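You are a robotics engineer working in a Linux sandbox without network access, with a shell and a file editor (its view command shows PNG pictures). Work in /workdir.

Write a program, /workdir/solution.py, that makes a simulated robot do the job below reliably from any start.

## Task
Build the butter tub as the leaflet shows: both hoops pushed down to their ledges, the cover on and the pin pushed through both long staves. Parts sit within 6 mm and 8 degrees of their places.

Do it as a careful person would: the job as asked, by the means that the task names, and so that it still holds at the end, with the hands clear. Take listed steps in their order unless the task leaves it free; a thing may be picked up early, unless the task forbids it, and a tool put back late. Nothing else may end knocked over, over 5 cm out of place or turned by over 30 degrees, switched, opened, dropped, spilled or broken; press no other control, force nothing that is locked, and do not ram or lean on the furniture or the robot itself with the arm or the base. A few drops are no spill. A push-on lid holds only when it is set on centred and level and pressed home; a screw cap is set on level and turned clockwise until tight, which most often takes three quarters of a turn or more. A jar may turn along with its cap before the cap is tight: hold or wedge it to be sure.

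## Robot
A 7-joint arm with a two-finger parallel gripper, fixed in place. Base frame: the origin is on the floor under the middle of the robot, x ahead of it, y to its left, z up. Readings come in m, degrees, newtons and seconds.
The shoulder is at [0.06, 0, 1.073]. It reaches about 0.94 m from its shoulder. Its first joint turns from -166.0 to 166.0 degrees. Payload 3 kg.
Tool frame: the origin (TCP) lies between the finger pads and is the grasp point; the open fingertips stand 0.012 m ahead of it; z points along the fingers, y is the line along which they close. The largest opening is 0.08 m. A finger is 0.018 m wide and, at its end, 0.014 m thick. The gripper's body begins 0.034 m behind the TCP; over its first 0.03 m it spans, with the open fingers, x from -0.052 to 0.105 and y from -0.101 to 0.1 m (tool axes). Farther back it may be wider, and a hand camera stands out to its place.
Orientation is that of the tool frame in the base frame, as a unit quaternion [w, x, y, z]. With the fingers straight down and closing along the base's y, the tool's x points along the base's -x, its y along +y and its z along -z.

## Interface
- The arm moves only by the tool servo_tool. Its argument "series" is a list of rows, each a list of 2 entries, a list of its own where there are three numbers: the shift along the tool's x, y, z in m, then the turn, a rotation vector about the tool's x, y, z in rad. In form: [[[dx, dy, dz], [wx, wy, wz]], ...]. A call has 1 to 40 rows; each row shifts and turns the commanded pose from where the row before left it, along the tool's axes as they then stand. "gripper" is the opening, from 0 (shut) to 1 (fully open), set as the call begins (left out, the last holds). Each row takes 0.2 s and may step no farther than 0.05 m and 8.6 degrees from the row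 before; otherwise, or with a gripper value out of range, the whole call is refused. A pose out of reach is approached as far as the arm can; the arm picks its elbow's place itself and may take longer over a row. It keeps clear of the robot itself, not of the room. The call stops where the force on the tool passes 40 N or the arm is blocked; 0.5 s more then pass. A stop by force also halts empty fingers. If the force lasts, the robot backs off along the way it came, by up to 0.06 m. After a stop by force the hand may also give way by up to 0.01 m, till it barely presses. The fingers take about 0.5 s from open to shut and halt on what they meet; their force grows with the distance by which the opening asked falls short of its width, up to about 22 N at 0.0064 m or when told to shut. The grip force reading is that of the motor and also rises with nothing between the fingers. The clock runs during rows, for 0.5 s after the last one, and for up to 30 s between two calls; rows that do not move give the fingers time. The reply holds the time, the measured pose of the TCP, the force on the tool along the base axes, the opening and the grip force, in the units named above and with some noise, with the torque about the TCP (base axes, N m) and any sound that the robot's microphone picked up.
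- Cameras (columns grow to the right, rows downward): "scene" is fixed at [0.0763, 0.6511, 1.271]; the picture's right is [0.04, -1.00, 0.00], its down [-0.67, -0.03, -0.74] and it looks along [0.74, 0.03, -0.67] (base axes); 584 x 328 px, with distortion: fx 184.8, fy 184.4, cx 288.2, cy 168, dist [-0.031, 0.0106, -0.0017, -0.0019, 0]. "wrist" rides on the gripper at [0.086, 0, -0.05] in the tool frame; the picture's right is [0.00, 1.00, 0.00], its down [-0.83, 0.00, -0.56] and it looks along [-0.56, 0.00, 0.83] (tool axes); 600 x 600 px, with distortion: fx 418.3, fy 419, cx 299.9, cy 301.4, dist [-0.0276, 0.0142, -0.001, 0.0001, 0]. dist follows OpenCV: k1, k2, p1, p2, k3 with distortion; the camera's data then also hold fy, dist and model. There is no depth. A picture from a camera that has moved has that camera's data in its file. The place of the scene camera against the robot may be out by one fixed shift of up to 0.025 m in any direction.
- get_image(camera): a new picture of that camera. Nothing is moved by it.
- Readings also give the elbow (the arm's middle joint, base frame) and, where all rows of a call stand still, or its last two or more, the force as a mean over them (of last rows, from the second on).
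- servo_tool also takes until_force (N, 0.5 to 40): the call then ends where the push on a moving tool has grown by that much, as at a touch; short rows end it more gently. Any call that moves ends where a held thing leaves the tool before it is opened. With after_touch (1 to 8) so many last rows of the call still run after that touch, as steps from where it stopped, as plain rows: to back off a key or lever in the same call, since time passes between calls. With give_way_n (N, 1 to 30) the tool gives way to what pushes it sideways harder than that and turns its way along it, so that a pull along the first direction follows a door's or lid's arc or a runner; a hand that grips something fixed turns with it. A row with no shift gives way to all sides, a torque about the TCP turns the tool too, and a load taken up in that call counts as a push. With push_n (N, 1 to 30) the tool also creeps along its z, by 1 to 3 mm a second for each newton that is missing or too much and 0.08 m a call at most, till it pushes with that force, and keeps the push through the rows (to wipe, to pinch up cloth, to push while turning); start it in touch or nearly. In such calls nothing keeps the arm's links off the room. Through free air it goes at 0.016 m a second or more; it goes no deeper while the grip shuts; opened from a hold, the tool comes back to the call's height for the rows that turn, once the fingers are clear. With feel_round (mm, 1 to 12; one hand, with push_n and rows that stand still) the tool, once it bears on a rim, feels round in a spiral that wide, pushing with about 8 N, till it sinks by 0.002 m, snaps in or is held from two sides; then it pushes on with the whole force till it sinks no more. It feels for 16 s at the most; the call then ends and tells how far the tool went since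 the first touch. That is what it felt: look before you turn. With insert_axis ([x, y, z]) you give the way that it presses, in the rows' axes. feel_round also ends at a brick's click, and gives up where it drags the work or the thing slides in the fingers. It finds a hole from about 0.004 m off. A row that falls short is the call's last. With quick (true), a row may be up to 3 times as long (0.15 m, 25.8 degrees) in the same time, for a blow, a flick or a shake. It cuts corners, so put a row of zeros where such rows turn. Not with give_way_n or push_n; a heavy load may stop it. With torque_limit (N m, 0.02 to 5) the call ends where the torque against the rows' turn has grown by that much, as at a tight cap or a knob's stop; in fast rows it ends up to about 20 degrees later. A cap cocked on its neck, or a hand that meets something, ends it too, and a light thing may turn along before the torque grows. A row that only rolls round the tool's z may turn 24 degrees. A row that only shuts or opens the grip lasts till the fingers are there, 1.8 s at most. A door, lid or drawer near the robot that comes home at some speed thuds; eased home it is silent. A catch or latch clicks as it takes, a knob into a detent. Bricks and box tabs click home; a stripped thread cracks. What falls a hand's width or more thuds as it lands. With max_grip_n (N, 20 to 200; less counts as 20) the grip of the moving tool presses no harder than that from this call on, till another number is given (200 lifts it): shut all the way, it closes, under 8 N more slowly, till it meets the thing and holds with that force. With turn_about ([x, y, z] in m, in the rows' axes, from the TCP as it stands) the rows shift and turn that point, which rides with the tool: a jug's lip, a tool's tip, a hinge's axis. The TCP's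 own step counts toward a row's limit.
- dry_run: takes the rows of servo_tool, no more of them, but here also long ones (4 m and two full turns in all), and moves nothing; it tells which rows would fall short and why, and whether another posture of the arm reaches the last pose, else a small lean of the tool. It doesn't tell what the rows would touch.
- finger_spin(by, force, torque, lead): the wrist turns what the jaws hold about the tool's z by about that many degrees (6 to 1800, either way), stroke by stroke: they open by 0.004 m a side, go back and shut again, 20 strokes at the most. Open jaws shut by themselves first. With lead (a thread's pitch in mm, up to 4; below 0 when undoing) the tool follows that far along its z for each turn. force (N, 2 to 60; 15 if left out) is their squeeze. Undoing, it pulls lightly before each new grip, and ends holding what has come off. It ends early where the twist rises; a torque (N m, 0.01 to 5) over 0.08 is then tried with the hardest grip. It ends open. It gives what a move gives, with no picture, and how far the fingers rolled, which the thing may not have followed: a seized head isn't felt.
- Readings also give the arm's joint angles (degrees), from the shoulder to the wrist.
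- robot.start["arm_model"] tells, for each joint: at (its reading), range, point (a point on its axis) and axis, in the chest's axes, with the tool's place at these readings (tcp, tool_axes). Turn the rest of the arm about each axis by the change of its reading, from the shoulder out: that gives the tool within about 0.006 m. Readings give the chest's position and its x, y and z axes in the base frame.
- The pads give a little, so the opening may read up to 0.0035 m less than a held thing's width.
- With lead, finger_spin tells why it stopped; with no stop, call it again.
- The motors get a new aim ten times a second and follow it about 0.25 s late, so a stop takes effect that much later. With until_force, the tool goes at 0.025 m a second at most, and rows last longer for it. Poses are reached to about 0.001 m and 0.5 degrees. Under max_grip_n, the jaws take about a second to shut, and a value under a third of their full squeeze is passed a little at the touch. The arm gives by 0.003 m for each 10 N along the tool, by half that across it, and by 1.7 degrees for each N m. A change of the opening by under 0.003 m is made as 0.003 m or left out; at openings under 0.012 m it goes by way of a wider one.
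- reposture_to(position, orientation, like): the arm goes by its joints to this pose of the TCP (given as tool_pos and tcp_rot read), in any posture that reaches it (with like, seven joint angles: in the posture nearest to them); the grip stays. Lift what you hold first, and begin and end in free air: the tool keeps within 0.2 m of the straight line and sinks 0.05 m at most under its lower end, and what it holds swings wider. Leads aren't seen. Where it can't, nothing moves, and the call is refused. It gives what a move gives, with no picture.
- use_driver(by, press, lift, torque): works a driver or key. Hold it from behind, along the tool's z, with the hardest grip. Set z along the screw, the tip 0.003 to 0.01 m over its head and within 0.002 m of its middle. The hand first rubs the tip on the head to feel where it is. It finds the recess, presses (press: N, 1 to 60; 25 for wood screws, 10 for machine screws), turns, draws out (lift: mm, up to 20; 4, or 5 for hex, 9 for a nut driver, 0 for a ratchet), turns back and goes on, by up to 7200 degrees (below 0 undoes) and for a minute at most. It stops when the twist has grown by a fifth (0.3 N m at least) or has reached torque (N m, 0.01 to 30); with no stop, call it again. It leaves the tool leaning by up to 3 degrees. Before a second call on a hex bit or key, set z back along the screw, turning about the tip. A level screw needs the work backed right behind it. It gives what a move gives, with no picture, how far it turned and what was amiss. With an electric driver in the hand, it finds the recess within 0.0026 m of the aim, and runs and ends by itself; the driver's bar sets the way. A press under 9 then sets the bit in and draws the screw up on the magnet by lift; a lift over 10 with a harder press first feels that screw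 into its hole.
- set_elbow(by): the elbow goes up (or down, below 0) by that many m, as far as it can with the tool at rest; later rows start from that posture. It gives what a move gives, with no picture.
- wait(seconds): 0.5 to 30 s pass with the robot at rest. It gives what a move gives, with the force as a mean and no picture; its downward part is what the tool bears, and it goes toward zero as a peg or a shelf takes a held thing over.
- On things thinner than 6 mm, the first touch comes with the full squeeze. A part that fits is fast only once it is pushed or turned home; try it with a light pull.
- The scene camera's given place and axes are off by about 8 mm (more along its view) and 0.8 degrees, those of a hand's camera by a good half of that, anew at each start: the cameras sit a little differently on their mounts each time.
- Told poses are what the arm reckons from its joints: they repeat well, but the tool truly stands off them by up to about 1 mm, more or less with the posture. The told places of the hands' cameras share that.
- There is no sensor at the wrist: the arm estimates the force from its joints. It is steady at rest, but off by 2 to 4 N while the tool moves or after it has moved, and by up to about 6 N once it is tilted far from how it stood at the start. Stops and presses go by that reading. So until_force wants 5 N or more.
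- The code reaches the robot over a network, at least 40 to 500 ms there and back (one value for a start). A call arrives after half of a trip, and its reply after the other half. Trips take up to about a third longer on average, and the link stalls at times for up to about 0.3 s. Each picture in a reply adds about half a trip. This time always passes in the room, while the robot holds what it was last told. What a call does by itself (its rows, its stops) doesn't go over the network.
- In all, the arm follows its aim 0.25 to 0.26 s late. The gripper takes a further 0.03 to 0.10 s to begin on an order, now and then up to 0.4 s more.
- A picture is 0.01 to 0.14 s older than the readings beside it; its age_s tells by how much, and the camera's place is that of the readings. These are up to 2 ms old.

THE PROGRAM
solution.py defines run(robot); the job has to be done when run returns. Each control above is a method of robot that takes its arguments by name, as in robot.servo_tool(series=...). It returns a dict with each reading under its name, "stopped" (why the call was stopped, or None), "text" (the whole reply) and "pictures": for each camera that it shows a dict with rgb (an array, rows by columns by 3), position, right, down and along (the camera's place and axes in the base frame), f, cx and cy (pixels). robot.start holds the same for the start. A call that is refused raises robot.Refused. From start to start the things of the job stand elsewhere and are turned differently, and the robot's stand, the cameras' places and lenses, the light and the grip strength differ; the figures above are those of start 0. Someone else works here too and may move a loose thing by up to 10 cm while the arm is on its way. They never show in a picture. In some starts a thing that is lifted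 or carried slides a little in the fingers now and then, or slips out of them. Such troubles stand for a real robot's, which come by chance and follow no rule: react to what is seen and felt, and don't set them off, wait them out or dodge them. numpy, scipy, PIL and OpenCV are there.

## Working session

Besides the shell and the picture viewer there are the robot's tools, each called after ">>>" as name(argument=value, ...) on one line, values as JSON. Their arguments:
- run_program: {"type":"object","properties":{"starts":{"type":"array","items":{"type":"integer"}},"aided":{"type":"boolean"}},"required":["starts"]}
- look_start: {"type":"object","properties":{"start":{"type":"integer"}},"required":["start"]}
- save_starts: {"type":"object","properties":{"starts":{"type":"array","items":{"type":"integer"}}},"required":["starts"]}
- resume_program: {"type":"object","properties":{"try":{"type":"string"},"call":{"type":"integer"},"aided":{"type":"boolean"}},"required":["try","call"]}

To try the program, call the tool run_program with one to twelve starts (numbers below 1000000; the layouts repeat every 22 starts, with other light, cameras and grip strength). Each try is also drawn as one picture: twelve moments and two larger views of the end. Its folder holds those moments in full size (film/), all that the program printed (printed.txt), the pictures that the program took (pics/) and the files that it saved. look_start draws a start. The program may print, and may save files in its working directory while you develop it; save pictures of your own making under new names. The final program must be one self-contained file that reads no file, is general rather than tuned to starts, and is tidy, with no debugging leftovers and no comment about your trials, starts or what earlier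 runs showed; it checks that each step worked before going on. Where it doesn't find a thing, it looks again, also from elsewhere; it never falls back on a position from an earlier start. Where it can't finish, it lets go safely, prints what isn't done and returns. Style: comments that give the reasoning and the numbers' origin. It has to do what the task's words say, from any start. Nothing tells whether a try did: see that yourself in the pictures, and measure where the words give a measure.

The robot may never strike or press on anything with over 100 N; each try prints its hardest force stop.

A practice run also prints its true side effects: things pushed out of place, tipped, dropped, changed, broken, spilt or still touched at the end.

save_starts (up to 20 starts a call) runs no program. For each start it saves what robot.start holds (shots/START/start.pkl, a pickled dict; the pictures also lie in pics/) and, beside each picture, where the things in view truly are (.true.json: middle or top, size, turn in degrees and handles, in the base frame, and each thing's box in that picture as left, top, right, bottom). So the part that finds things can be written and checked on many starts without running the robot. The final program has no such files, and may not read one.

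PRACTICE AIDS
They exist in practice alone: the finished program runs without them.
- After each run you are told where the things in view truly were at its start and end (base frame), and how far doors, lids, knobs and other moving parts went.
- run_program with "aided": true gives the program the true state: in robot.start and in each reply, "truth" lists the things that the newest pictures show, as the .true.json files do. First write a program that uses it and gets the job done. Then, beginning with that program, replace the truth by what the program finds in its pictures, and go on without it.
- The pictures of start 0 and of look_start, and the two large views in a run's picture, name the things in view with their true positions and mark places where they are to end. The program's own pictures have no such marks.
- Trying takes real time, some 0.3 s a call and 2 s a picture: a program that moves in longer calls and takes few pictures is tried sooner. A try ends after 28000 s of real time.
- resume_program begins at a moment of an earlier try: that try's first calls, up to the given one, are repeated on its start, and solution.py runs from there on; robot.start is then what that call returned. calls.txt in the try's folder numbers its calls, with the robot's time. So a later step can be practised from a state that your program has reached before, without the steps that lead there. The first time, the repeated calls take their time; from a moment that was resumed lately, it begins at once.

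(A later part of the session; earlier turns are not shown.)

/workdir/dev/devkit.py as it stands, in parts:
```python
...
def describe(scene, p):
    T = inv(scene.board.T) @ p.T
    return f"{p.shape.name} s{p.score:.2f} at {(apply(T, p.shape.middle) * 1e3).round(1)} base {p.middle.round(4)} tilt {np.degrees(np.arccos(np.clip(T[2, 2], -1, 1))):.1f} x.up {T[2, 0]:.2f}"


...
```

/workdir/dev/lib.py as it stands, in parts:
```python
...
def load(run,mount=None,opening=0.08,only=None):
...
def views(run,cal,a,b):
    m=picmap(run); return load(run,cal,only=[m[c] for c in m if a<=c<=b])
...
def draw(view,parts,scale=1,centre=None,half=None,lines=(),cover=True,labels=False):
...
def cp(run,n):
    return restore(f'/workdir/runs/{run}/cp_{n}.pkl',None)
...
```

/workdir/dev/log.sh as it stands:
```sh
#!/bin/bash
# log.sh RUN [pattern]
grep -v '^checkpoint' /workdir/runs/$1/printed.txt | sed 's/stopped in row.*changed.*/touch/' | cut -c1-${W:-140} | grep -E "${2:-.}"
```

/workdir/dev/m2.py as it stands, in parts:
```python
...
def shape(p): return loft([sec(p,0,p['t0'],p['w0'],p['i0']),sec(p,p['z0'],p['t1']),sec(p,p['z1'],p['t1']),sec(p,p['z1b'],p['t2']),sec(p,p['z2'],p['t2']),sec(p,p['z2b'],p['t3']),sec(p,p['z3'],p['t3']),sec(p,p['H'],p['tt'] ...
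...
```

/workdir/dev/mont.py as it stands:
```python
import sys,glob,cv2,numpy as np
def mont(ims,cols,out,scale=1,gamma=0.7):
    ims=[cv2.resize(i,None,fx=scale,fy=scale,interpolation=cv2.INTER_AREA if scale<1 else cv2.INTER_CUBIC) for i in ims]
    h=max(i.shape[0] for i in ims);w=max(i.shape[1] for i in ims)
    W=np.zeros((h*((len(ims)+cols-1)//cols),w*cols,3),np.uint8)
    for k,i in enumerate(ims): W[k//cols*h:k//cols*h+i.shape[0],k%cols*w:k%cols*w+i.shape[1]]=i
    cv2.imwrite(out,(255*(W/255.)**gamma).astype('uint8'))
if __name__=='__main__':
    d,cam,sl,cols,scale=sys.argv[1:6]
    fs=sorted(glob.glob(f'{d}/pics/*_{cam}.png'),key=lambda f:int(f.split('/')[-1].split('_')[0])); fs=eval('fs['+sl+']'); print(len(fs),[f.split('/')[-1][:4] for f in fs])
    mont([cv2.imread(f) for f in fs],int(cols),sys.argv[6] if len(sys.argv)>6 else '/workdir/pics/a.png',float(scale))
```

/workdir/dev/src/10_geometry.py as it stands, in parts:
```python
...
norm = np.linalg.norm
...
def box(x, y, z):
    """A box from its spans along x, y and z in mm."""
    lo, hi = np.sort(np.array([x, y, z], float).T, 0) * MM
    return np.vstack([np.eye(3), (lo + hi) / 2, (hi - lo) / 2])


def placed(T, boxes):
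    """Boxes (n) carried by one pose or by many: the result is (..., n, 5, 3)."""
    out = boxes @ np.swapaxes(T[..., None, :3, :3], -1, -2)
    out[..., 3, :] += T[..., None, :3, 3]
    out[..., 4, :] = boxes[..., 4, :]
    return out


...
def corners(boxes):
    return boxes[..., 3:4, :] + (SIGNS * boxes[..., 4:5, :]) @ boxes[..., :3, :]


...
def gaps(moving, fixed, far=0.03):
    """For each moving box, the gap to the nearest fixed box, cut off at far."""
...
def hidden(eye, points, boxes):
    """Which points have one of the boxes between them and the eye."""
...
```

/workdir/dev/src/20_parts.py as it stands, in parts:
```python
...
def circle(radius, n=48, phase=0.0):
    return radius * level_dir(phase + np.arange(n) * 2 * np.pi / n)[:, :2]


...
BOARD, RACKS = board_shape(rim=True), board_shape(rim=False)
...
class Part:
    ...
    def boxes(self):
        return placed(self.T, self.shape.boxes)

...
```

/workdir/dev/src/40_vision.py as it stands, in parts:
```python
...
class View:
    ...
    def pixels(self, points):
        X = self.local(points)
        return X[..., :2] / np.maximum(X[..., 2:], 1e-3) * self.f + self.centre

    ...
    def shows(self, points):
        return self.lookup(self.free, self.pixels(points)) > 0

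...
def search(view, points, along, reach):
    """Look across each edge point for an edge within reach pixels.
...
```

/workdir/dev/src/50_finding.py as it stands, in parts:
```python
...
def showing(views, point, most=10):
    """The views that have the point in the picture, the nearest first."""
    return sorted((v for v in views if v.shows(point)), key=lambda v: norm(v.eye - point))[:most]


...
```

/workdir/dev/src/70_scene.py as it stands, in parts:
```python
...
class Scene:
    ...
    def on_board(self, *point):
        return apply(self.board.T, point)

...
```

```bash
cd /workdir/dev && for s in 0 1 2; do echo == $s; W=200 ./log.sh 033_start$s 'Trouble|BUG|ENTER|STOP|MOVE|SEARCH|CAL|BOARD|STRAIGHTEN' ; done
```

```text
== 0
CAL [-0.8  1.1  3.6] [-0.18  0.13  0.12] [ 0.    0.06 -0.06  0.   -0.06 -0.01 -0.01] [0.5936 0.2537 0.7294] s0.64 0.61
CAL [-0.8  0.7  3.4] [-0.24  0.11  0.1 ] [-0.    0.02 -0.03 -0.02 -0.04  0.01 -0.  ] [0.5938 0.2541 0.73  ] s0.65 0.54
[86 t116 c44] SEARCH 24 missing {'short stave': 3} strays 15
[86 t116 c45] MOVE short stave (-110,-23,63) up [ 0. -0.  1.] -> None (-375,-135,62) c1.4
[111 t186 c47] MOVE long stave (-391,90,5) up [-0.99 -0.1  -0.07] -> 5 (-65,-0,95) c2.0
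[150 t251 c48] MOVE long stave (-534,39,-3) up [1.   0.01 0.  ] -> 0 (63,0,95) c0.9
[187 t310 c50] MOVE short stave (-326,54,63) up [0. 0. 1.] -> 1 (51,39,68) c1.5
[219 t361 c51] MOVE short stave (-376,-134,62) up [-0. -0.  1.] -> 4 (-52,39,68) c1.5
[256 t424 c54] MOVE short stave (-287,41,25) up [-0.95  0.07  0.31] -> None (-375,5,62) c2.0
[285 t476 c54] MOVE short stave (-376,6,62) up [0. 0. 1.] -> 2 (18,61,68) c0.4
[318 t527 c56] MOVE short stave (-253,-94,23) up [-0.95  0.1   0.28] -> None (-265,-135,62) c2.0
[343 t569 c57] MOVE short stave (-265,-134,62) up [-0. -0.  1.] -> 3 (-20,60,68) c0.5
[378 t625 c59] MOVE short stave (-442,-148,1) up [-0.92 -0.39 -0.07] -> None (-375,-135,62) c2.8
[406 t675 c60] MOVE short stave (-375,-135,63) up [ 0. -0.  1.] -> 6 (-52,-39,68) c1.7
[502 t805 c70] SEARCH 20 missing {'short stave': 3} strays 3
[502 t805 c70] Trouble: no short stave can be taken
[559 t880 c78] SEARCH 19 missing {'short stave': 3} strays 3
[559 t880 c78] Trouble: no short stave can be taken
[628 t968 c90] SEARCH 22 missing {'short stave': 3} strays 10
[628 t968 c90] Trouble: no short stave can be taken
[696 t1066 c100] SEARCH 20 missing {'short stave': 3} strays 5
[696 t1066 c100] Trouble: no short stave can be taken
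[761 t1152 c109] SEARCH 21 missing {'short stave': 3} strays 9
[761 t1152 c109] Trouble: no short stave can be taken
[830 t1240 c119] SEARCH 22 missing {'short stave': 3} strays 12
[830 t1240 c119] Trouble: no short stave can be taken
[887 t1319 c129] SEARCH 19 missing {'short stave': 3} strays 11
[887 t1319 c129] Trouble: no short stave can be taken
== 1
CAL [4.1 4.4 4. ] [-0.06  0.27  0.33] [ 0.    0.    0.03  0.01  0.01 -0.    0.  ] [0.3462 0.4304 0.7295] s0.75 0.78
CAL [3.8 4.2 3.8] [-0.05  0.31  0.32] [ 0.   -0.01  0.04  0.05  0.02 -0.08  0.01] [0.346  0.4306 0.7294] s0.75 0.66
[75 t103 c34] SEARCH 23 missing {} strays 1
[75 t103 c35] MOVE short stave (-156,-64,6) up [-0.99  0.09 -0.07] -> slide (-139,-81,6) cinf
[96 t164 c37] MOVE long stave (-331,100,5) up [-0.99  0.16 -0.04] -> 0 (64,-0,95) c2.4
[135 t230 c39] MOVE long stave (-452,2,-5) up [-1.    0.07 -0.05] -> slide (-487,-12,-5) cinf
   BOARD moved [-0.4  0.1 -0. ] [ 0.  0. -0.]
[155 t263 c40] MOVE long stave (-485,-12,-4) up [-1.   -0.08 -0.05] -> None (-210,-135,90) c3.1
   BOARD moved [ 0.8 -0.7  0. ] [ 0.  -0.  -0.1]
[175 t301 c41] MOVE long stave (-211,-135,90) up [-0.  0.  1.] -> 5 (-64,0,95) c0.2
   BOARD moved [-0.4  0.6 -0. ] [-0. -0.  0.]
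[216 t369 c42] MOVE short stave (-328,-145,64) up [0.16 0.18 0.97] -> 1 (52,39,67) c1.5
[250 t430 c43] MOVE short stave (-182,75,62) up [0. 0. 1.] -> 4 (-52,39,67) c1.5
[283 t486 c44] MOVE short stave (-322,-89,54) up [ 0.58 -0.    0.82] -> 2 (20,60,68) c0.6
[317 t532 c47] SEARCH 7 missing {} strays 1
[317 t532 c47] Trouble: the short stave was not where it had been seen
[317 t532 c48] MOVE short stave (-416,-100,23) up [ 0.91 -0.38  0.17] -> None (-155,-135,62) c2.2
[365 t614 c50] Trouble: the short stave was not to be seen in the fingers
[365 t614 c51] MOVE short stave (-343,-85,23) up [ 0.95 -0.18  0.24] -> None (-265,-135,62) c2.7
  [380 t639 c51] STOP servo_tool [-1.2  0.2  1.5] stopped in row 3: the held thing left the tool; the commanded pose is now the measured one
[408 t677 c54] SEARCH 7 missing {} strays 1
[408 t677 c54] Trouble: the short stave slipped out of the fingers
[408 t677 c55] MOVE short stave (-361,-89,24) up [ 0.95 -0.21  0.24] -> None (-265,5,62) c2.2
[434 t724 c55] MOVE short stave (-265,5,62) up [ 0. -0.  1.] -> 2 (20,60,68) c0.5
[469 t783 c57] MOVE short stave (-243,83,6) up [-1.   -0.07 -0.07] -> None (-155,-135,62) c2.5
   BOARD moved [-0.3 -0.4  0. ] [0. 0. 0.]
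  [489 t817 c58] STOP reposture_to [-0.9  0.   1.6] the held thing left the tool; the commanded pose is now the measured one
   BOARD moved [ 0.5 -0.2  0. ] [-0.  -0.   0.1]
[514 t850 c60] SEARCH 7 missing {} strays 0
[514 t850 c60] Trouble: the short stave slipped out of the fingers
[514 t850 c61] MOVE short stave (-211,-91,27) up [ 0.99 -0.01  0.13] -> None (-155,-135,62) c2.0
  [530 t880 c61] STOP servo_tool [-0.5  0.8  1. ] stopped in row 3: the held thing left the tool; the commanded pose is now the measured one
[556 t917 c63] SEARCH 7 missing {} strays 0
[556 t917 c63] Trouble: the short stave slipped out of the fingers
[556 t917 c64] MOVE short stave (-221,-102,28) up [ 0.99 -0.03  0.14] -> None (-155,-135,62) c1.9
[580 t961 c65] MOVE short stave (-155,-135,62) up [-0. -0.  1.] -> 3 (-20,61,68) c0.5
[613 t1016 c67] MOVE short stave (-426,-97,14) up [0.99 0.01 0.14] -> None (-265,5,62) c2.2
[620 t1026 c68] Trouble: seen closely, the short stave cannot be taken as planned
[620 t1026 c68] MOVE short stave (-426,-97,15) up [ 0.99 -0.    0.14] -> None (-265,-135,62) c2.5
[638 t1063 c69] MOVE short stave (-265,-135,63) up [-0. -0.  1.] -> 6 (-52,-38,67) c1.6
[655 t1091 c70] Trouble: the short stave has slid to the ends of the fingers
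[670 t1120 c70] MOVE short stave (-265,-135,63) up [-0. -0.  1.] -> 6 (-53,-38,67) c1.6
[708 t1189 c72] MOVE short stave (-488,-146,2) up [ 0.99 -0.16 -0.04] -> None (-210,-135,62) c3.0
   BOARD moved [1.3 0.2 0. ] [-0. -0. -0.]
[734 t1239 c73] MOVE short stave (-212,-135,63) up [ 0. -0.  1.] -> 9 (51,-38,67) c1.5
   BOARD moved [-1.2 -0.  -0. ] [-0. -0.  0.]
[766 t1292 c76] MOVE short stave (-271,-66,7) up [ 1. -0.  0.] -> slide (-386,-66,7) cinf
[787 t1329 c77] MOVE short stave (-376,-67,7) up [ 1.  0. -0.] -> None (-210,-135,62) c2.5
[807 t1366 c77] MOVE short stave (-209,-135,62) up [0. 0. 1.] -> 7 (-21,-60,68) c0.7
[839 t1421 c80] MOVE pin (68,-168,6) up [-1.   -0.03  0.05] -> None (-285,100,8) c3.6
[873 t1485 c82] MOVE short stave (-138,-81,6) up [-0.99  0.07 -0.07] -> slide (-138,-57,6) cinf
[894 t1518 c84] MOVE pin (-285,100,8) up [-1.   -0.    0.03] -> None (165,-175,8) c3.3
[915 t1552 c85] Trouble: no clear way for the arm
[954 t1612 c89] MOVE pin (-285,100,7) up [-1.    0.    0.03] -> None (165,-175,8) c3.3
[975 t1643 c90] Trouble: no clear way for the arm
[991 t1668 c92] MOVE short stave (-141,-59,6) up [-0.99 -0.07 -0.07] -> slide (-106,-74,6) cinf
   BOARD moved [-0.4 -0.4 -0. ] [-0. -0. -0.]
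[1015 t1713 c94] MOVE short stave (-105,-72,6) up [-0.99 -0.08 -0.07] -> slide (-88,-89,6) cinf
[1031 t1741 c95] MOVE short stave (-88,-90,7) up [-0.99 -0.08 -0.07] -> None (-265,-135,62) c3.0
[1054 t1786 c96] MOVE short stave (-265,-135,63) up [ 0. -0.  1.] -> 8 (19,-60,68) c0.5
[1088 t1841 c97] MOVE light hoop (203,37,9) up [ 0. -0.  1.] -> light hoop (-0,1,133) c0.3
[1164 t1989 c99] MOVE dark hoop (330,-135,9) up [ 0. -0.  1.] -> dark hoop (-1,1,133) c0.3
[1238 t2123 c101] MOVE cover (350,25,16) up [-0.  0.  1.] -> cover (-1,1,138) c0.1
  [1256 t2153 c102] STOP reposture_to [-2.8  2.2  4.7] the held thing left the tool; the commanded pose is now the measured one
[1281 t2188 c104] SEARCH 7 missing {} strays 1
[1281 t2188 c104] Trouble: the cover slipped out of the fingers
[1281 t2188 c104] MOVE cover (191,66,15) up [-0. -0.  1.] -> cover (-1,1,138) c0.5
[1311 t2239 c105] Trouble: the arm did not swing as asked: None
[1328 t2270 c106] MOVE cover (316,-0,16) up [-0. -0.  1.] -> cover (-0,1,138) c0.1
[1377 t2346 c108] MOVE pin (-286,100,7) up [-1.    0.01  0.03] -> pin (4,1,163) c0.8
== 2
CAL [-0.7  0.1  4.1] [ 0.29 -0.12 -0.63] [-0.   -0.01  0.08  0.04  0.34  0.03 -0.01] [0.4528 0.396  0.7304] s0.67 0.69
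CAL [-0.9 -0.5  4.5] [ 0.24 -0.1  -0.68] [-0.   -0.02  0.14  0.06  0.37  0.01 -0.  ] [0.4524 0.3965 0.7299] s0.68 0.62
[92 t123 c35] SEARCH 25 missing {'short stave': 1} strays 2
[92 t123 c36] MOVE long stave (-375,5,90) up [0. 0. 1.] -> 0 (64,-0,95) c0.2
[120 t200 c38] MOVE long stave (-401,-55,4) up [-0.99 -0.08 -0.07] -> None (-265,5,90) c2.5
[148 t248 c39] MOVE long stave (-266,6,89) up [ 0. -0.  1.] -> 5 (-63,-2,95) c0.2
[184 t307 c40] MOVE short stave (-408,2,63) up [0. 0. 1.] -> 1 (52,39,68) c1.5
[219 t368 c41] MOVE short stave (-281,-57,63) up [-0.  0.  1.] -> 4 (-52,37,68) c1.5
[253 t425 c44] MOVE short stave (-170,-95,26) up [ 0.94 -0.03  0.34] -> None (-155,-135,62) c2.0
[283 t479 c45] MOVE short stave (-155,-135,63) up [0. 0. 1.] -> 2 (20,60,68) c0.5
[319 t537 c46] MOVE short stave (-162,-47,24) up [0.94 0.33 0.08] -> None (-265,-135,62) c2.7
[349 t580 c49] SEARCH 7 missing {'short stave': 1} strays 2
[349 t580 c49] Trouble: the short stave was not where it had been seen
[349 t580 c50] MOVE short stave (-439,-136,2) up [-0.9   0.43 -0.07] -> None (-375,-135,62) c5.3
[376 t630 c51] MOVE short stave (-375,-135,62) up [-0.01  0.    1.  ] -> 3 (-20,60,68) c0.5
   BOARD moved [-0.8 -0.2 -0. ] [ 0.  -0.  -0.1]
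[411 t689 c54] MOVE short stave (-169,-54,7) up [ 1. -0.  0.] -> slide (-134,-69,7) cinf
[435 t731 c57] MOVE short stave (-139,-64,6) up [ 1.   -0.01 -0.07] -> None (215,-175,7) c3.8
[455 t772 c59] MOVE short stave (215,-175,7) up [ 1. -0.  0.] -> None (-320,5,62) c2.4
   BOARD moved [-0.3 -1.6  0. ] [ 0.  -0.  -0.3]
[480 t816 c59] MOVE short stave (-320,5,62) up [0. 0. 1.] -> 6 (-51,-39,68) c1.8
   BOARD moved [ 0.1  1.5 -0. ] [-0.   0.   0.3]
[521 t887 c62] MOVE short stave (-202,75,6) up [-0.99  0.1  -0.07] -> slide (-197,86,6) cinf
[545 t928 c66] MOVE short stave (-199,83,6) up [-0.99  0.11 -0.07] -> slide (-222,85,6) cinf
[559 t953 c68] MOVE short stave (-362,102,6) up [-0.99 -0.07 -0.12] -> slide (-361,182,-4) cinf
  [567 t970 c68] STOP servo_tool [-0.4  0.7 -0.8] stopped in row 3: the force on the tool passed its limit at 49 N (the readings are from after the stop); the commanded pose is now the measured one
   BOARD moved [-0.1 -0.1  0. ] [-0.   0.   0.1]
[586 t1003 c71] MOVE short stave (-369,181,-4) up [-0.99  0.08 -0.07] -> None (190,-175,6) c4.1
[607 t1046 c72] MOVE short stave (190,-174,7) up [-1.    0.   -0.09] -> None (-320,-135,62) c2.7
[613 t1053 c72] Trouble: seen closely, the short stave cannot be taken as planned
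[613 t1053 c73] MOVE short stave (190,-175,6) up [-0.99 -0.1  -0.07] -> None (190,-175,6) c4.9
[631 t1087 c74] MOVE short stave (190,-175,6) up [-1.   -0.   -0.08] -> None (-320,5,62) c2.5
   BOARD moved [-0.1 -0.4  0. ] [ 0. -0. -0.]
[658 t1137 c75] MOVE short stave (-320,6,62) up [0. 0. 1.] -> 9 (53,-38,68) c1.5
   BOARD moved [ 0.2  0.7 -0. ] [-0.  0.  0.]
[696 t1199 c78] MOVE short stave (-222,84,6) up [-0.99  0.11 -0.07] -> slide (-246,84,6) cinf
   BOARD moved [-0.3  0.1 -0. ] [-0. -0.  0.]
[721 t1241 c79] MOVE short stave (-244,85,6) up [-0.99  0.09 -0.07] -> None (-265,-135,62) c3.3
[742 t1278 c79] MOVE short stave (-265,-134,63) up [ 0. -0.  1.] -> 7 (-17,-61,68) c0.5
[841 t1411 c86] SEARCH 21 missing {} strays 3
[841 t1411 c86] Trouble: no short stave can be taken
[841 t1411 c87] MOVE short stave (-455,113,-0) up [-0.97 -0.2  -0.13] -> None (215,-175,6) c3.7
   BOARD moved [ 0.3 -0.6  0. ] [ 0.  -0.  -0.1]
[870 t1463 c88] Trouble: held as it is, the short stave cannot be put there
[870 t1463 c88] Trouble: held as it is, the short stave cannot be put there
[879 t1472 c89] Trouble: held as it is, the short stave cannot be put there
[905 t1522 c91] SEARCH 7 missing {} strays 3
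[914 t1534 c92] MOVE short stave (202,-140,7) up [-0.99 -0.09 -0.07] -> None (-375,-135,62) c3.1
[941 t1581 c93] MOVE short stave (-375,-135,63) up [ 0. -0.  1.] -> 8 (22,-59,68) c0.5
  STRAIGHTEN 3 [ 2.   0.3 -0.5] [-0.  -4.7 -1. ]
[983 t1655 c94] MOVE light hoop (187,-19,9) up [0. 0. 1.] -> light hoop (1,2,133) c0.4
[1060 t1799 c98] MOVE dark hoop (391,-157,9) up [ 0. -0.  1.] -> dark hoop (2,2,133) c0.3
[1139 t1937 c100] MOVE cover (434,38,15) up [0.15 0.14 0.98] -> cover (2,2,138) c0.1
[1190 t2014 c102] MOVE pin (-14,-160,17) up [-1.    0.01  0.  ] -> pin (6,2,163) c0.3
```

View /workdir/runs/033_start0/film.png

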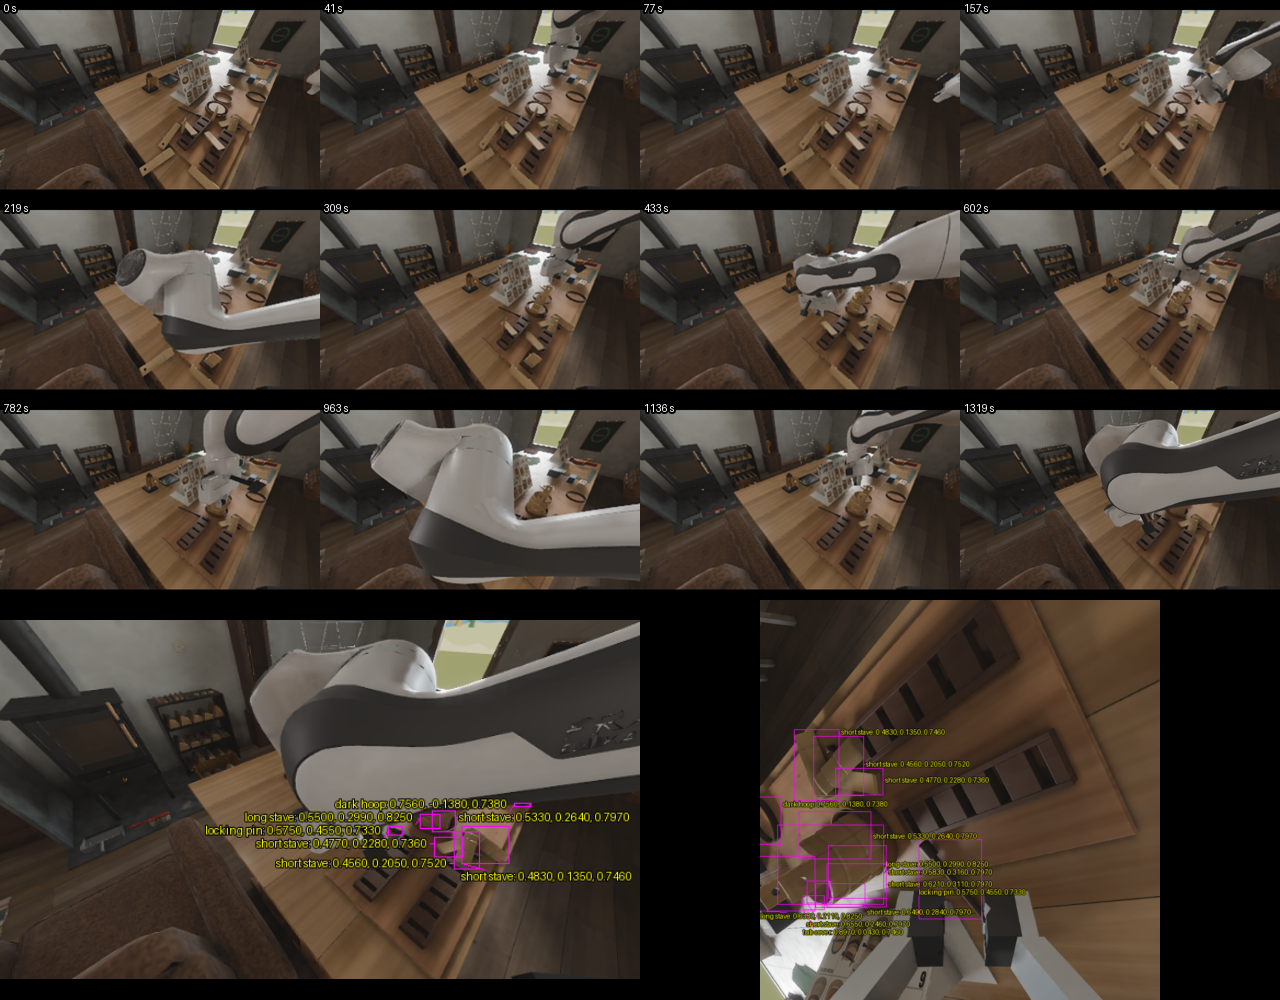

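```bash
cd /workdir/dev && grep checkpoint ../runs/033_start0/printed.txt | tr '\n' ';' ; cat > t4.py <<'E'
from lib import *
run='033_start0'
job=cp(run,502); sc=job.scene; cal=job.arm.calibration
V=views(run,cal,445,502)
P=sc.on_board(-0.04,-0.135,0.01)
near=showing(V,P,9)
ims=[draw(v,[sc.board]+sc.loose,2.5,P,120) for v in near]
mont(ims,3,'/workdir/pics/a.png',1,0.8)
E
python t4.py
```

```text
checkpoint 86  t=116 cpu=44;checkpoint 111  t=186 cpu=46;checkpoint 150  t=251 cpu=48;checkpoint 187  t=310 cpu=50;checkpoint 219  t=361 cpu=51;checkpoint 256  t=424 cpu=53;checkpoint 285  t=476 cpu=54;checkpoint 318  t=527 cpu=56;checkpoint 343  t=569 cpu=57;checkpoint 378  t=625 cpu=59;checkpoint 406  t=675 cpu=59;checkpoint 441  t=732 cpu=61;checkpoint 502  t=805 cpu=70;checkpoint 559  t=880 cpu=78;checkpoint 628  t=968 cpu=90;checkpoint 696  t=1066 cpu=100;checkpoint 761  t=1152 cpu=109;checkpoint 830  t=1240 cpu=119;checkpoint 887  t=1319 cpu=129;
```

View /workdir/pics/a.png

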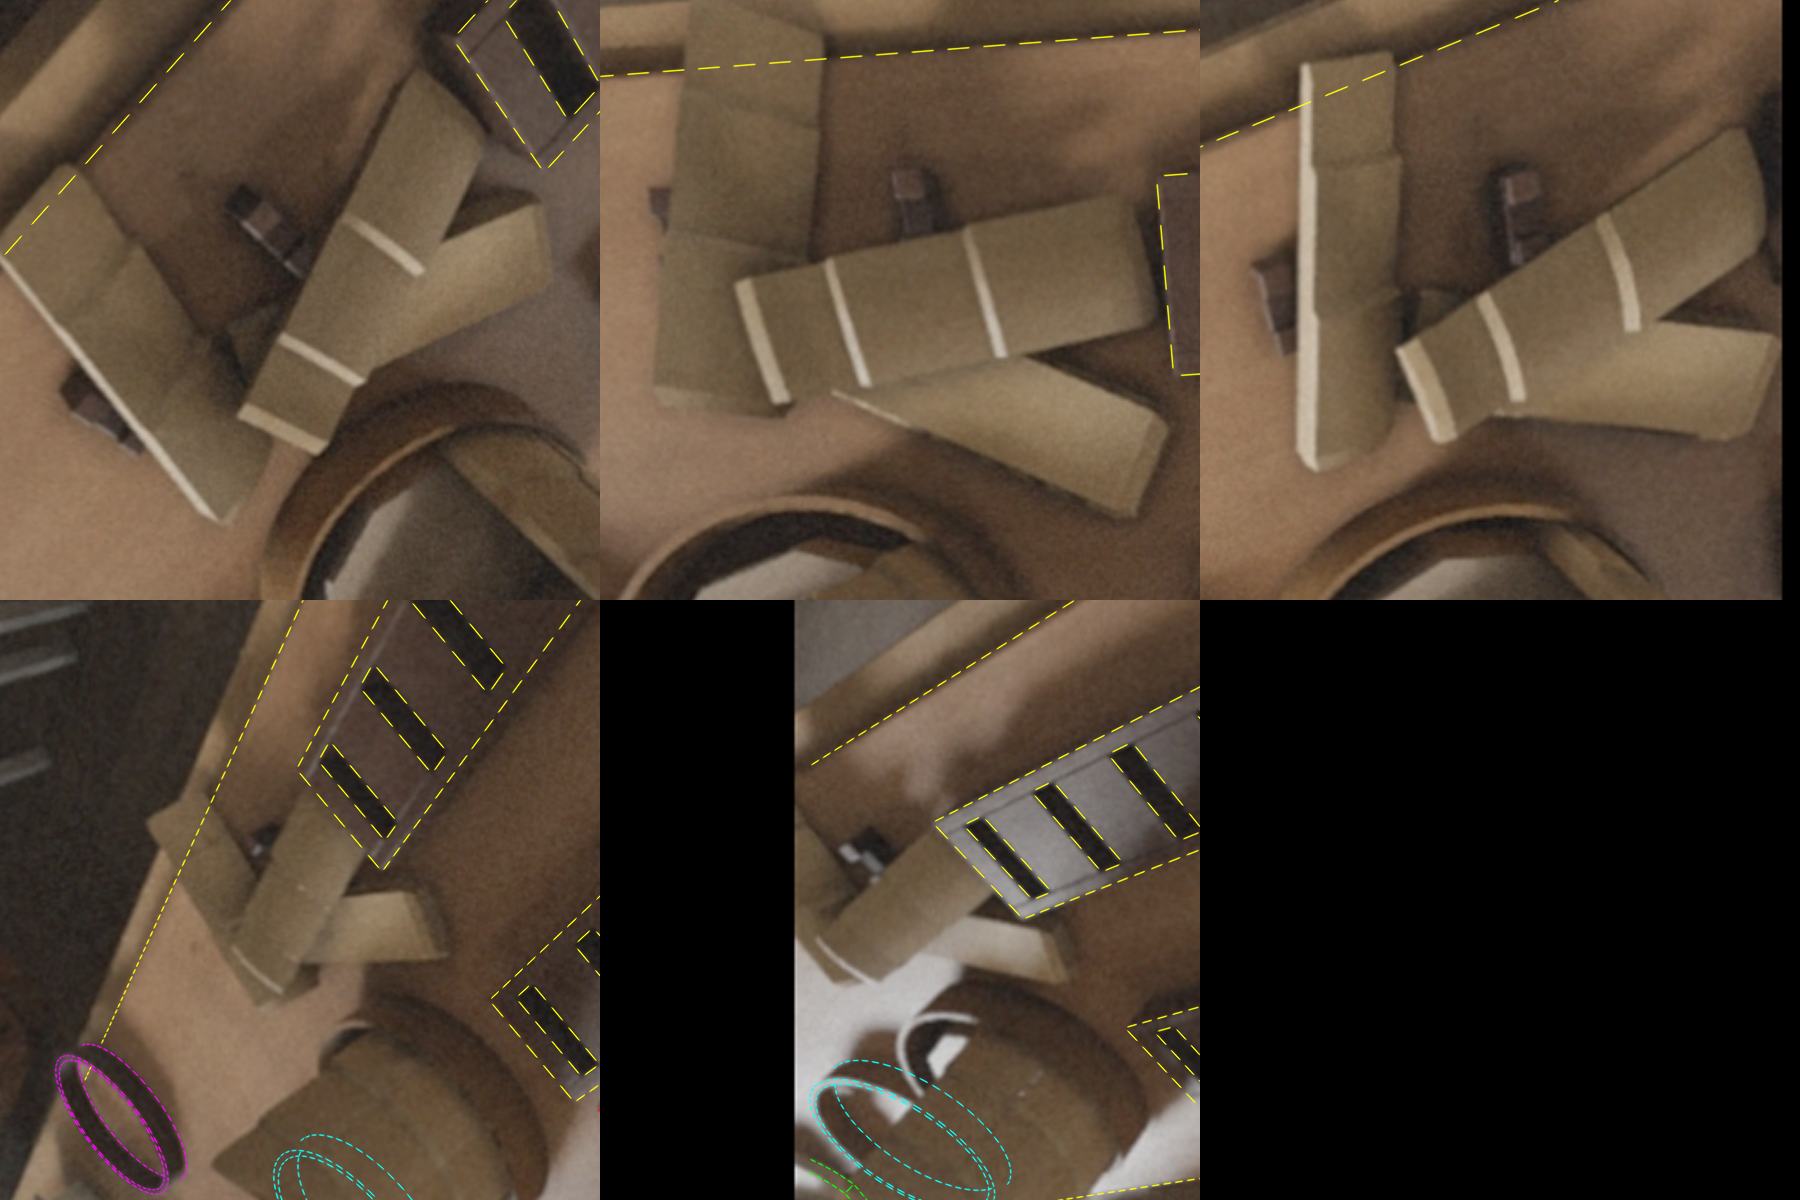

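```bash
cd /workdir/dev && cat > t4.py <<'E'
from lib import *
run='033_start0'
job=cp(run,502); sc=job.scene; cal=job.arm.calibration
V=views(run,cal,445,502)
full=BOARD.core.copy(); BOARD.core=full[:-4]
t=time.time(); n=len(sc.loose); sc.search(V); print(time.time()-t)
for p in sc.loose[n:]:
    print(describe(sc,p), gaps(placed(p.T,p.shape.core),placed(sc.board.T,full[-4:])).min())
    for b in full[-4:]: print(b[3]*1e3,gaps(placed(p.T,p.shape.core),placed(sc.board.T,b[None])).min())
P=sc.on_board(-0.04,-0.135,0.01)
near=showing(V,P,3)
ims=[]
for v in near:
    im=draw(v,sc.loose,3,P,120)
    o=v.pixels(P)-120
    for tips in corners(placed(sc.board.T,BOARD.boxes[-2:])):
        u=((v.pixels(tips)-o)*3).astype(int)
        for a in range(8):
            for b in (1,2,4):
                if not a&b: cv2.line(im,tuple(u[a].tolist()),tuple(u[a|b].tolist()),(0,255,0),1)
    ims.append(im)
mont(ims,3,'/workdir/pics/a.png',1,0.8)
E
python t4.py
```

```text
4.33566689491272
short stave s0.73 at [ -62.4 -132.7   22.9] base [0.4563 0.2044 0.7525] tilt 74.3 x.up 0.96 -0.0017152303064452109
[ -47.  -172.    11.5] 0.019979752516204673
[ -47.  -150.    11.5] -0.0017152303064452109
[  30.  -172.    11.5] 0.03
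[  30.  -150.    11.5] 0.02644878231590789
short stave s0.60 at [   5.7 -163.3   16.3] base [0.4827 0.1345 0.7459] tilt 89.7 x.up 0.81 -0.0028255848472317525
[ -47.  -172.    11.5] 0.028621446837824943
[ -47.  -150.    11.5] 0.03
[  30.  -172.    11.5] 0.002199861542005612
[  30.  -150.    11.5] -0.0028255848472317525
short stave s0.61 at [ -63.7 -101.9    7.1] base [0.4773 0.2271 0.7367] tilt 92.4 x.up -1.00 0.012755357649154926
[ -47.  -172.    11.5] 0.03
[ -47.  -150.    11.5] 0.012755357649154926
[  30.  -172.    11.5] 0.03
[  30.  -150.    11.5] 0.03
```

View /workdir/pics/a.png

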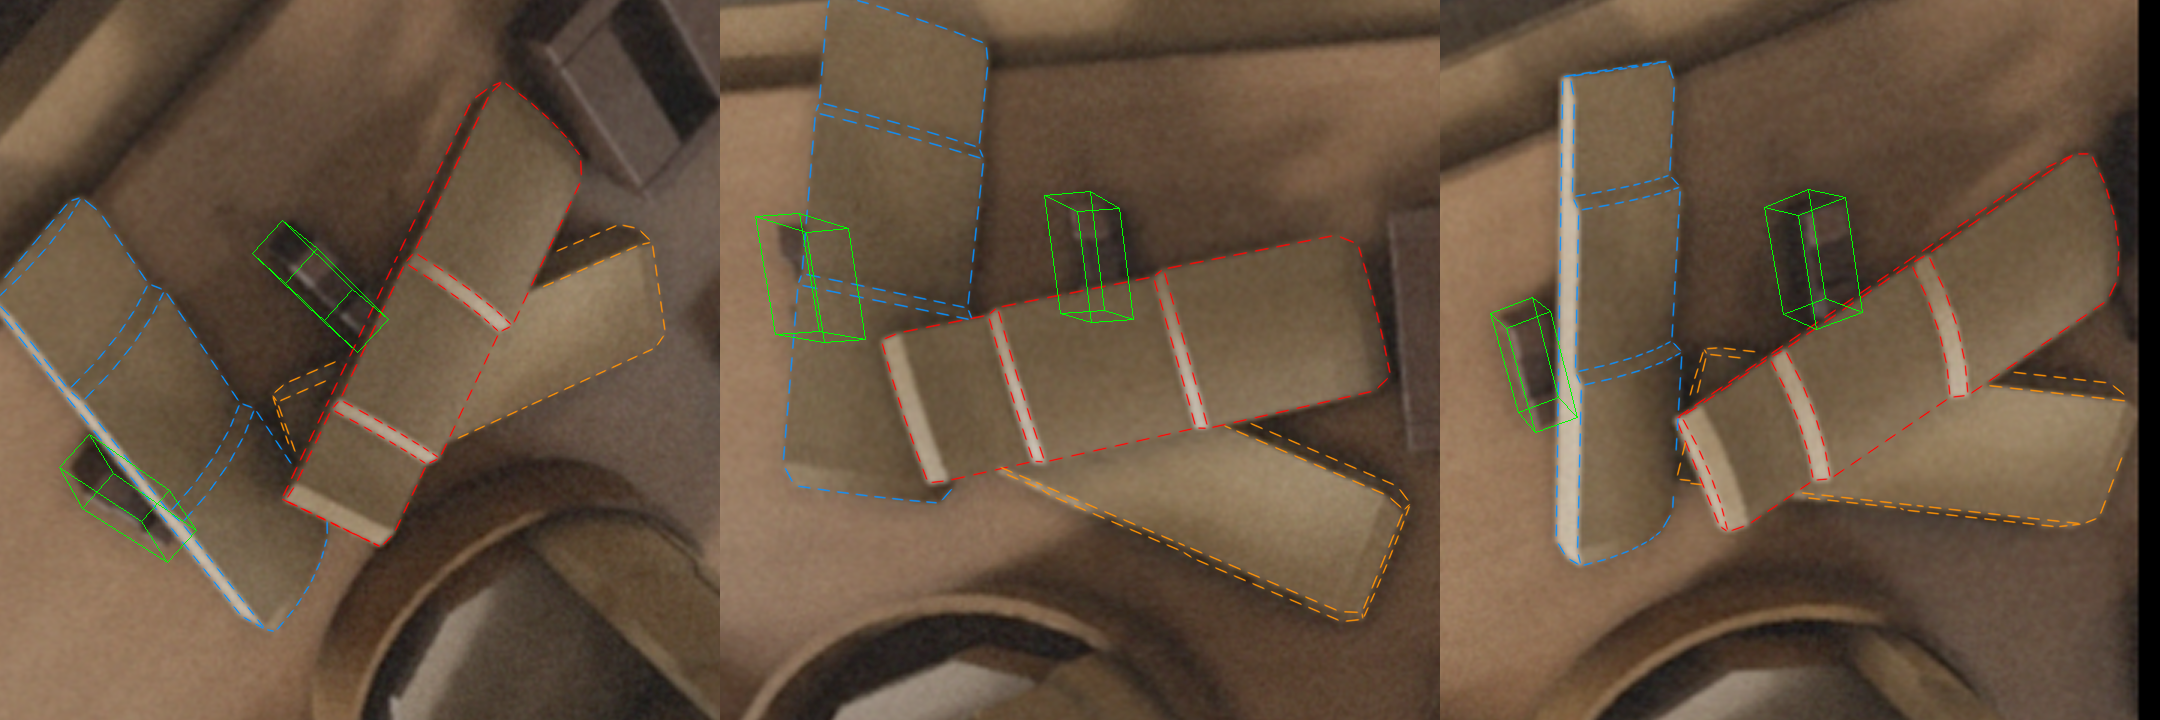

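```bash
cd /workdir/dev && cat > t4.py <<'E'
from lib import *
run='033_start2'
job=cp(run,1248); sc=job.scene; cal=job.arm.calibration
V=load(run,cal)
ims=[]
P=sc.on_board(-0.047,-0.161,0.01); Q=sc.on_board(0.03,-0.161,0.01)
good=[v for v in V if v.shows(P) and v.shows(Q) and not hidden(v.eye,np.array([P,Q]),sc.tub.boxes).any()]
good.sort(key=lambda v:norm(v.eye-P))
print([(v.name,round(norm(v.eye-P),3)) for v in good[:30]])
def rest(x,hx=5,y0=-173,y1=-147,z1=12,z2=21,post=7):
    return np.array([box((x-hx,x+hx),(y0,y1),(0,z1)),box((x-hx,x+hx),(y0,y0+post),(z1,z2)),box((x-hx,x+hx),(y1-post,y1),(z1,z2))])
for v in good[:12:2]:
  for C,x in ((P,-47),(Q,30)):
    h=50;s=5
    im=draw(v,[],s,C,h)
    o=v.pixels(C)-h
    for tips in corners(placed(sc.board.T,rest(x))):
        u=((v.pixels(tips)-o)*s).astype(int)
        for a in range(8):
            cv2.circle(im,tuple(u[a].tolist()),2,(0,255,0),-1)
    ims.append(im)
mont(ims,4,'/workdir/pics/a.png',1,0.9)
E
python t4.py
```

```text
[(1277, np.float64(0.175)), (1270, np.float64(0.178)), (1076, np.float64(0.206)), (1265, np.float64(0.23)), (1260, np.float64(0.239)), (1073, np.float64(0.249)), (482, np.float64(0.268)), (1070, np.float64(0.273)), (820, np.float64(0.273)), (705, np.float64(0.286)), (379, np.float64(0.309)), (1026, np.float64(0.311)), (1229, np.float64(0.312)), (556, np.float64(0.319)), (366, np.float64(0.321)), (1304, np.float64(0.324)), (382, np.float64(0.326)), (1301, np.float64(0.327)), (330, np.float64(0.328)), (1200, np.float64(0.329)), (1120, np.float64(0.329)), (1298, np.float64(0.331)), (287, np.float64(0.335)), (826, np.float64(0.336)), (975, np.float64(0.337)), (1295, np.float64(0.338)), (143, np.float64(0.338)), (1081, np.float64(0.339)), (453, np.float64(0.339)), (376, np.float64(0.339))]
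```

View /workdir/pics/a.png

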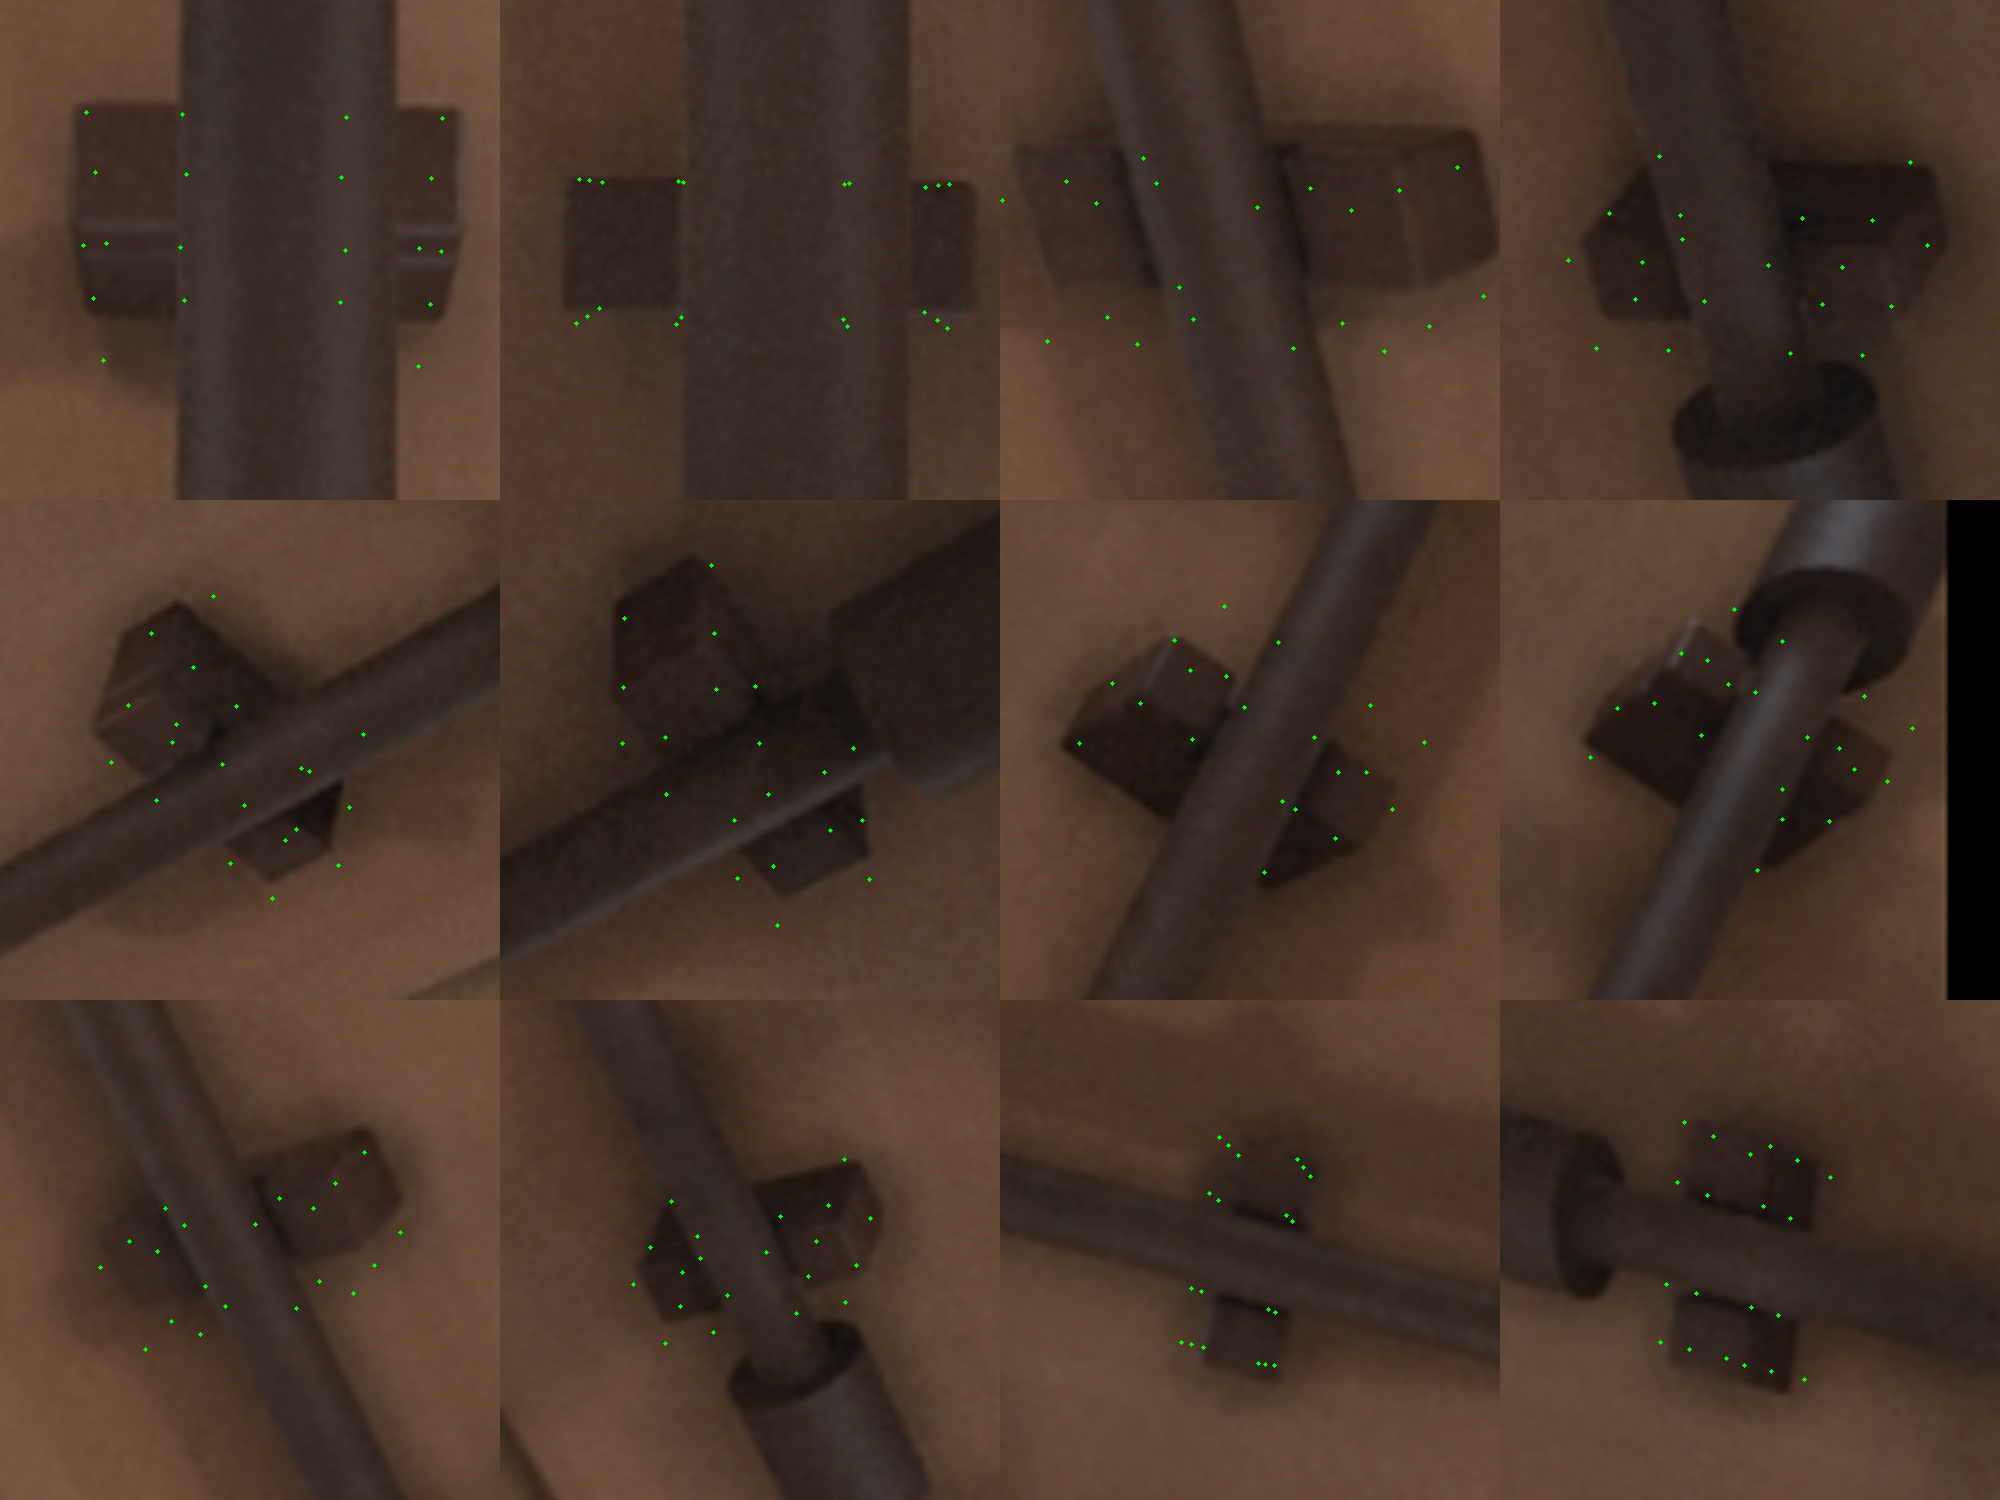

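```bash
cd /workdir/dev && sed -i 's/def rest(x,.*/def rest(x,hx=5,y0=-174,y1=-146,z1=12,z2=16,post=8):/; s/((P,-47),(Q,30))/((P,-47.5),(Q,29.5))/' t4.py && python t4.py >/dev/null
```

```text
(no output)
```

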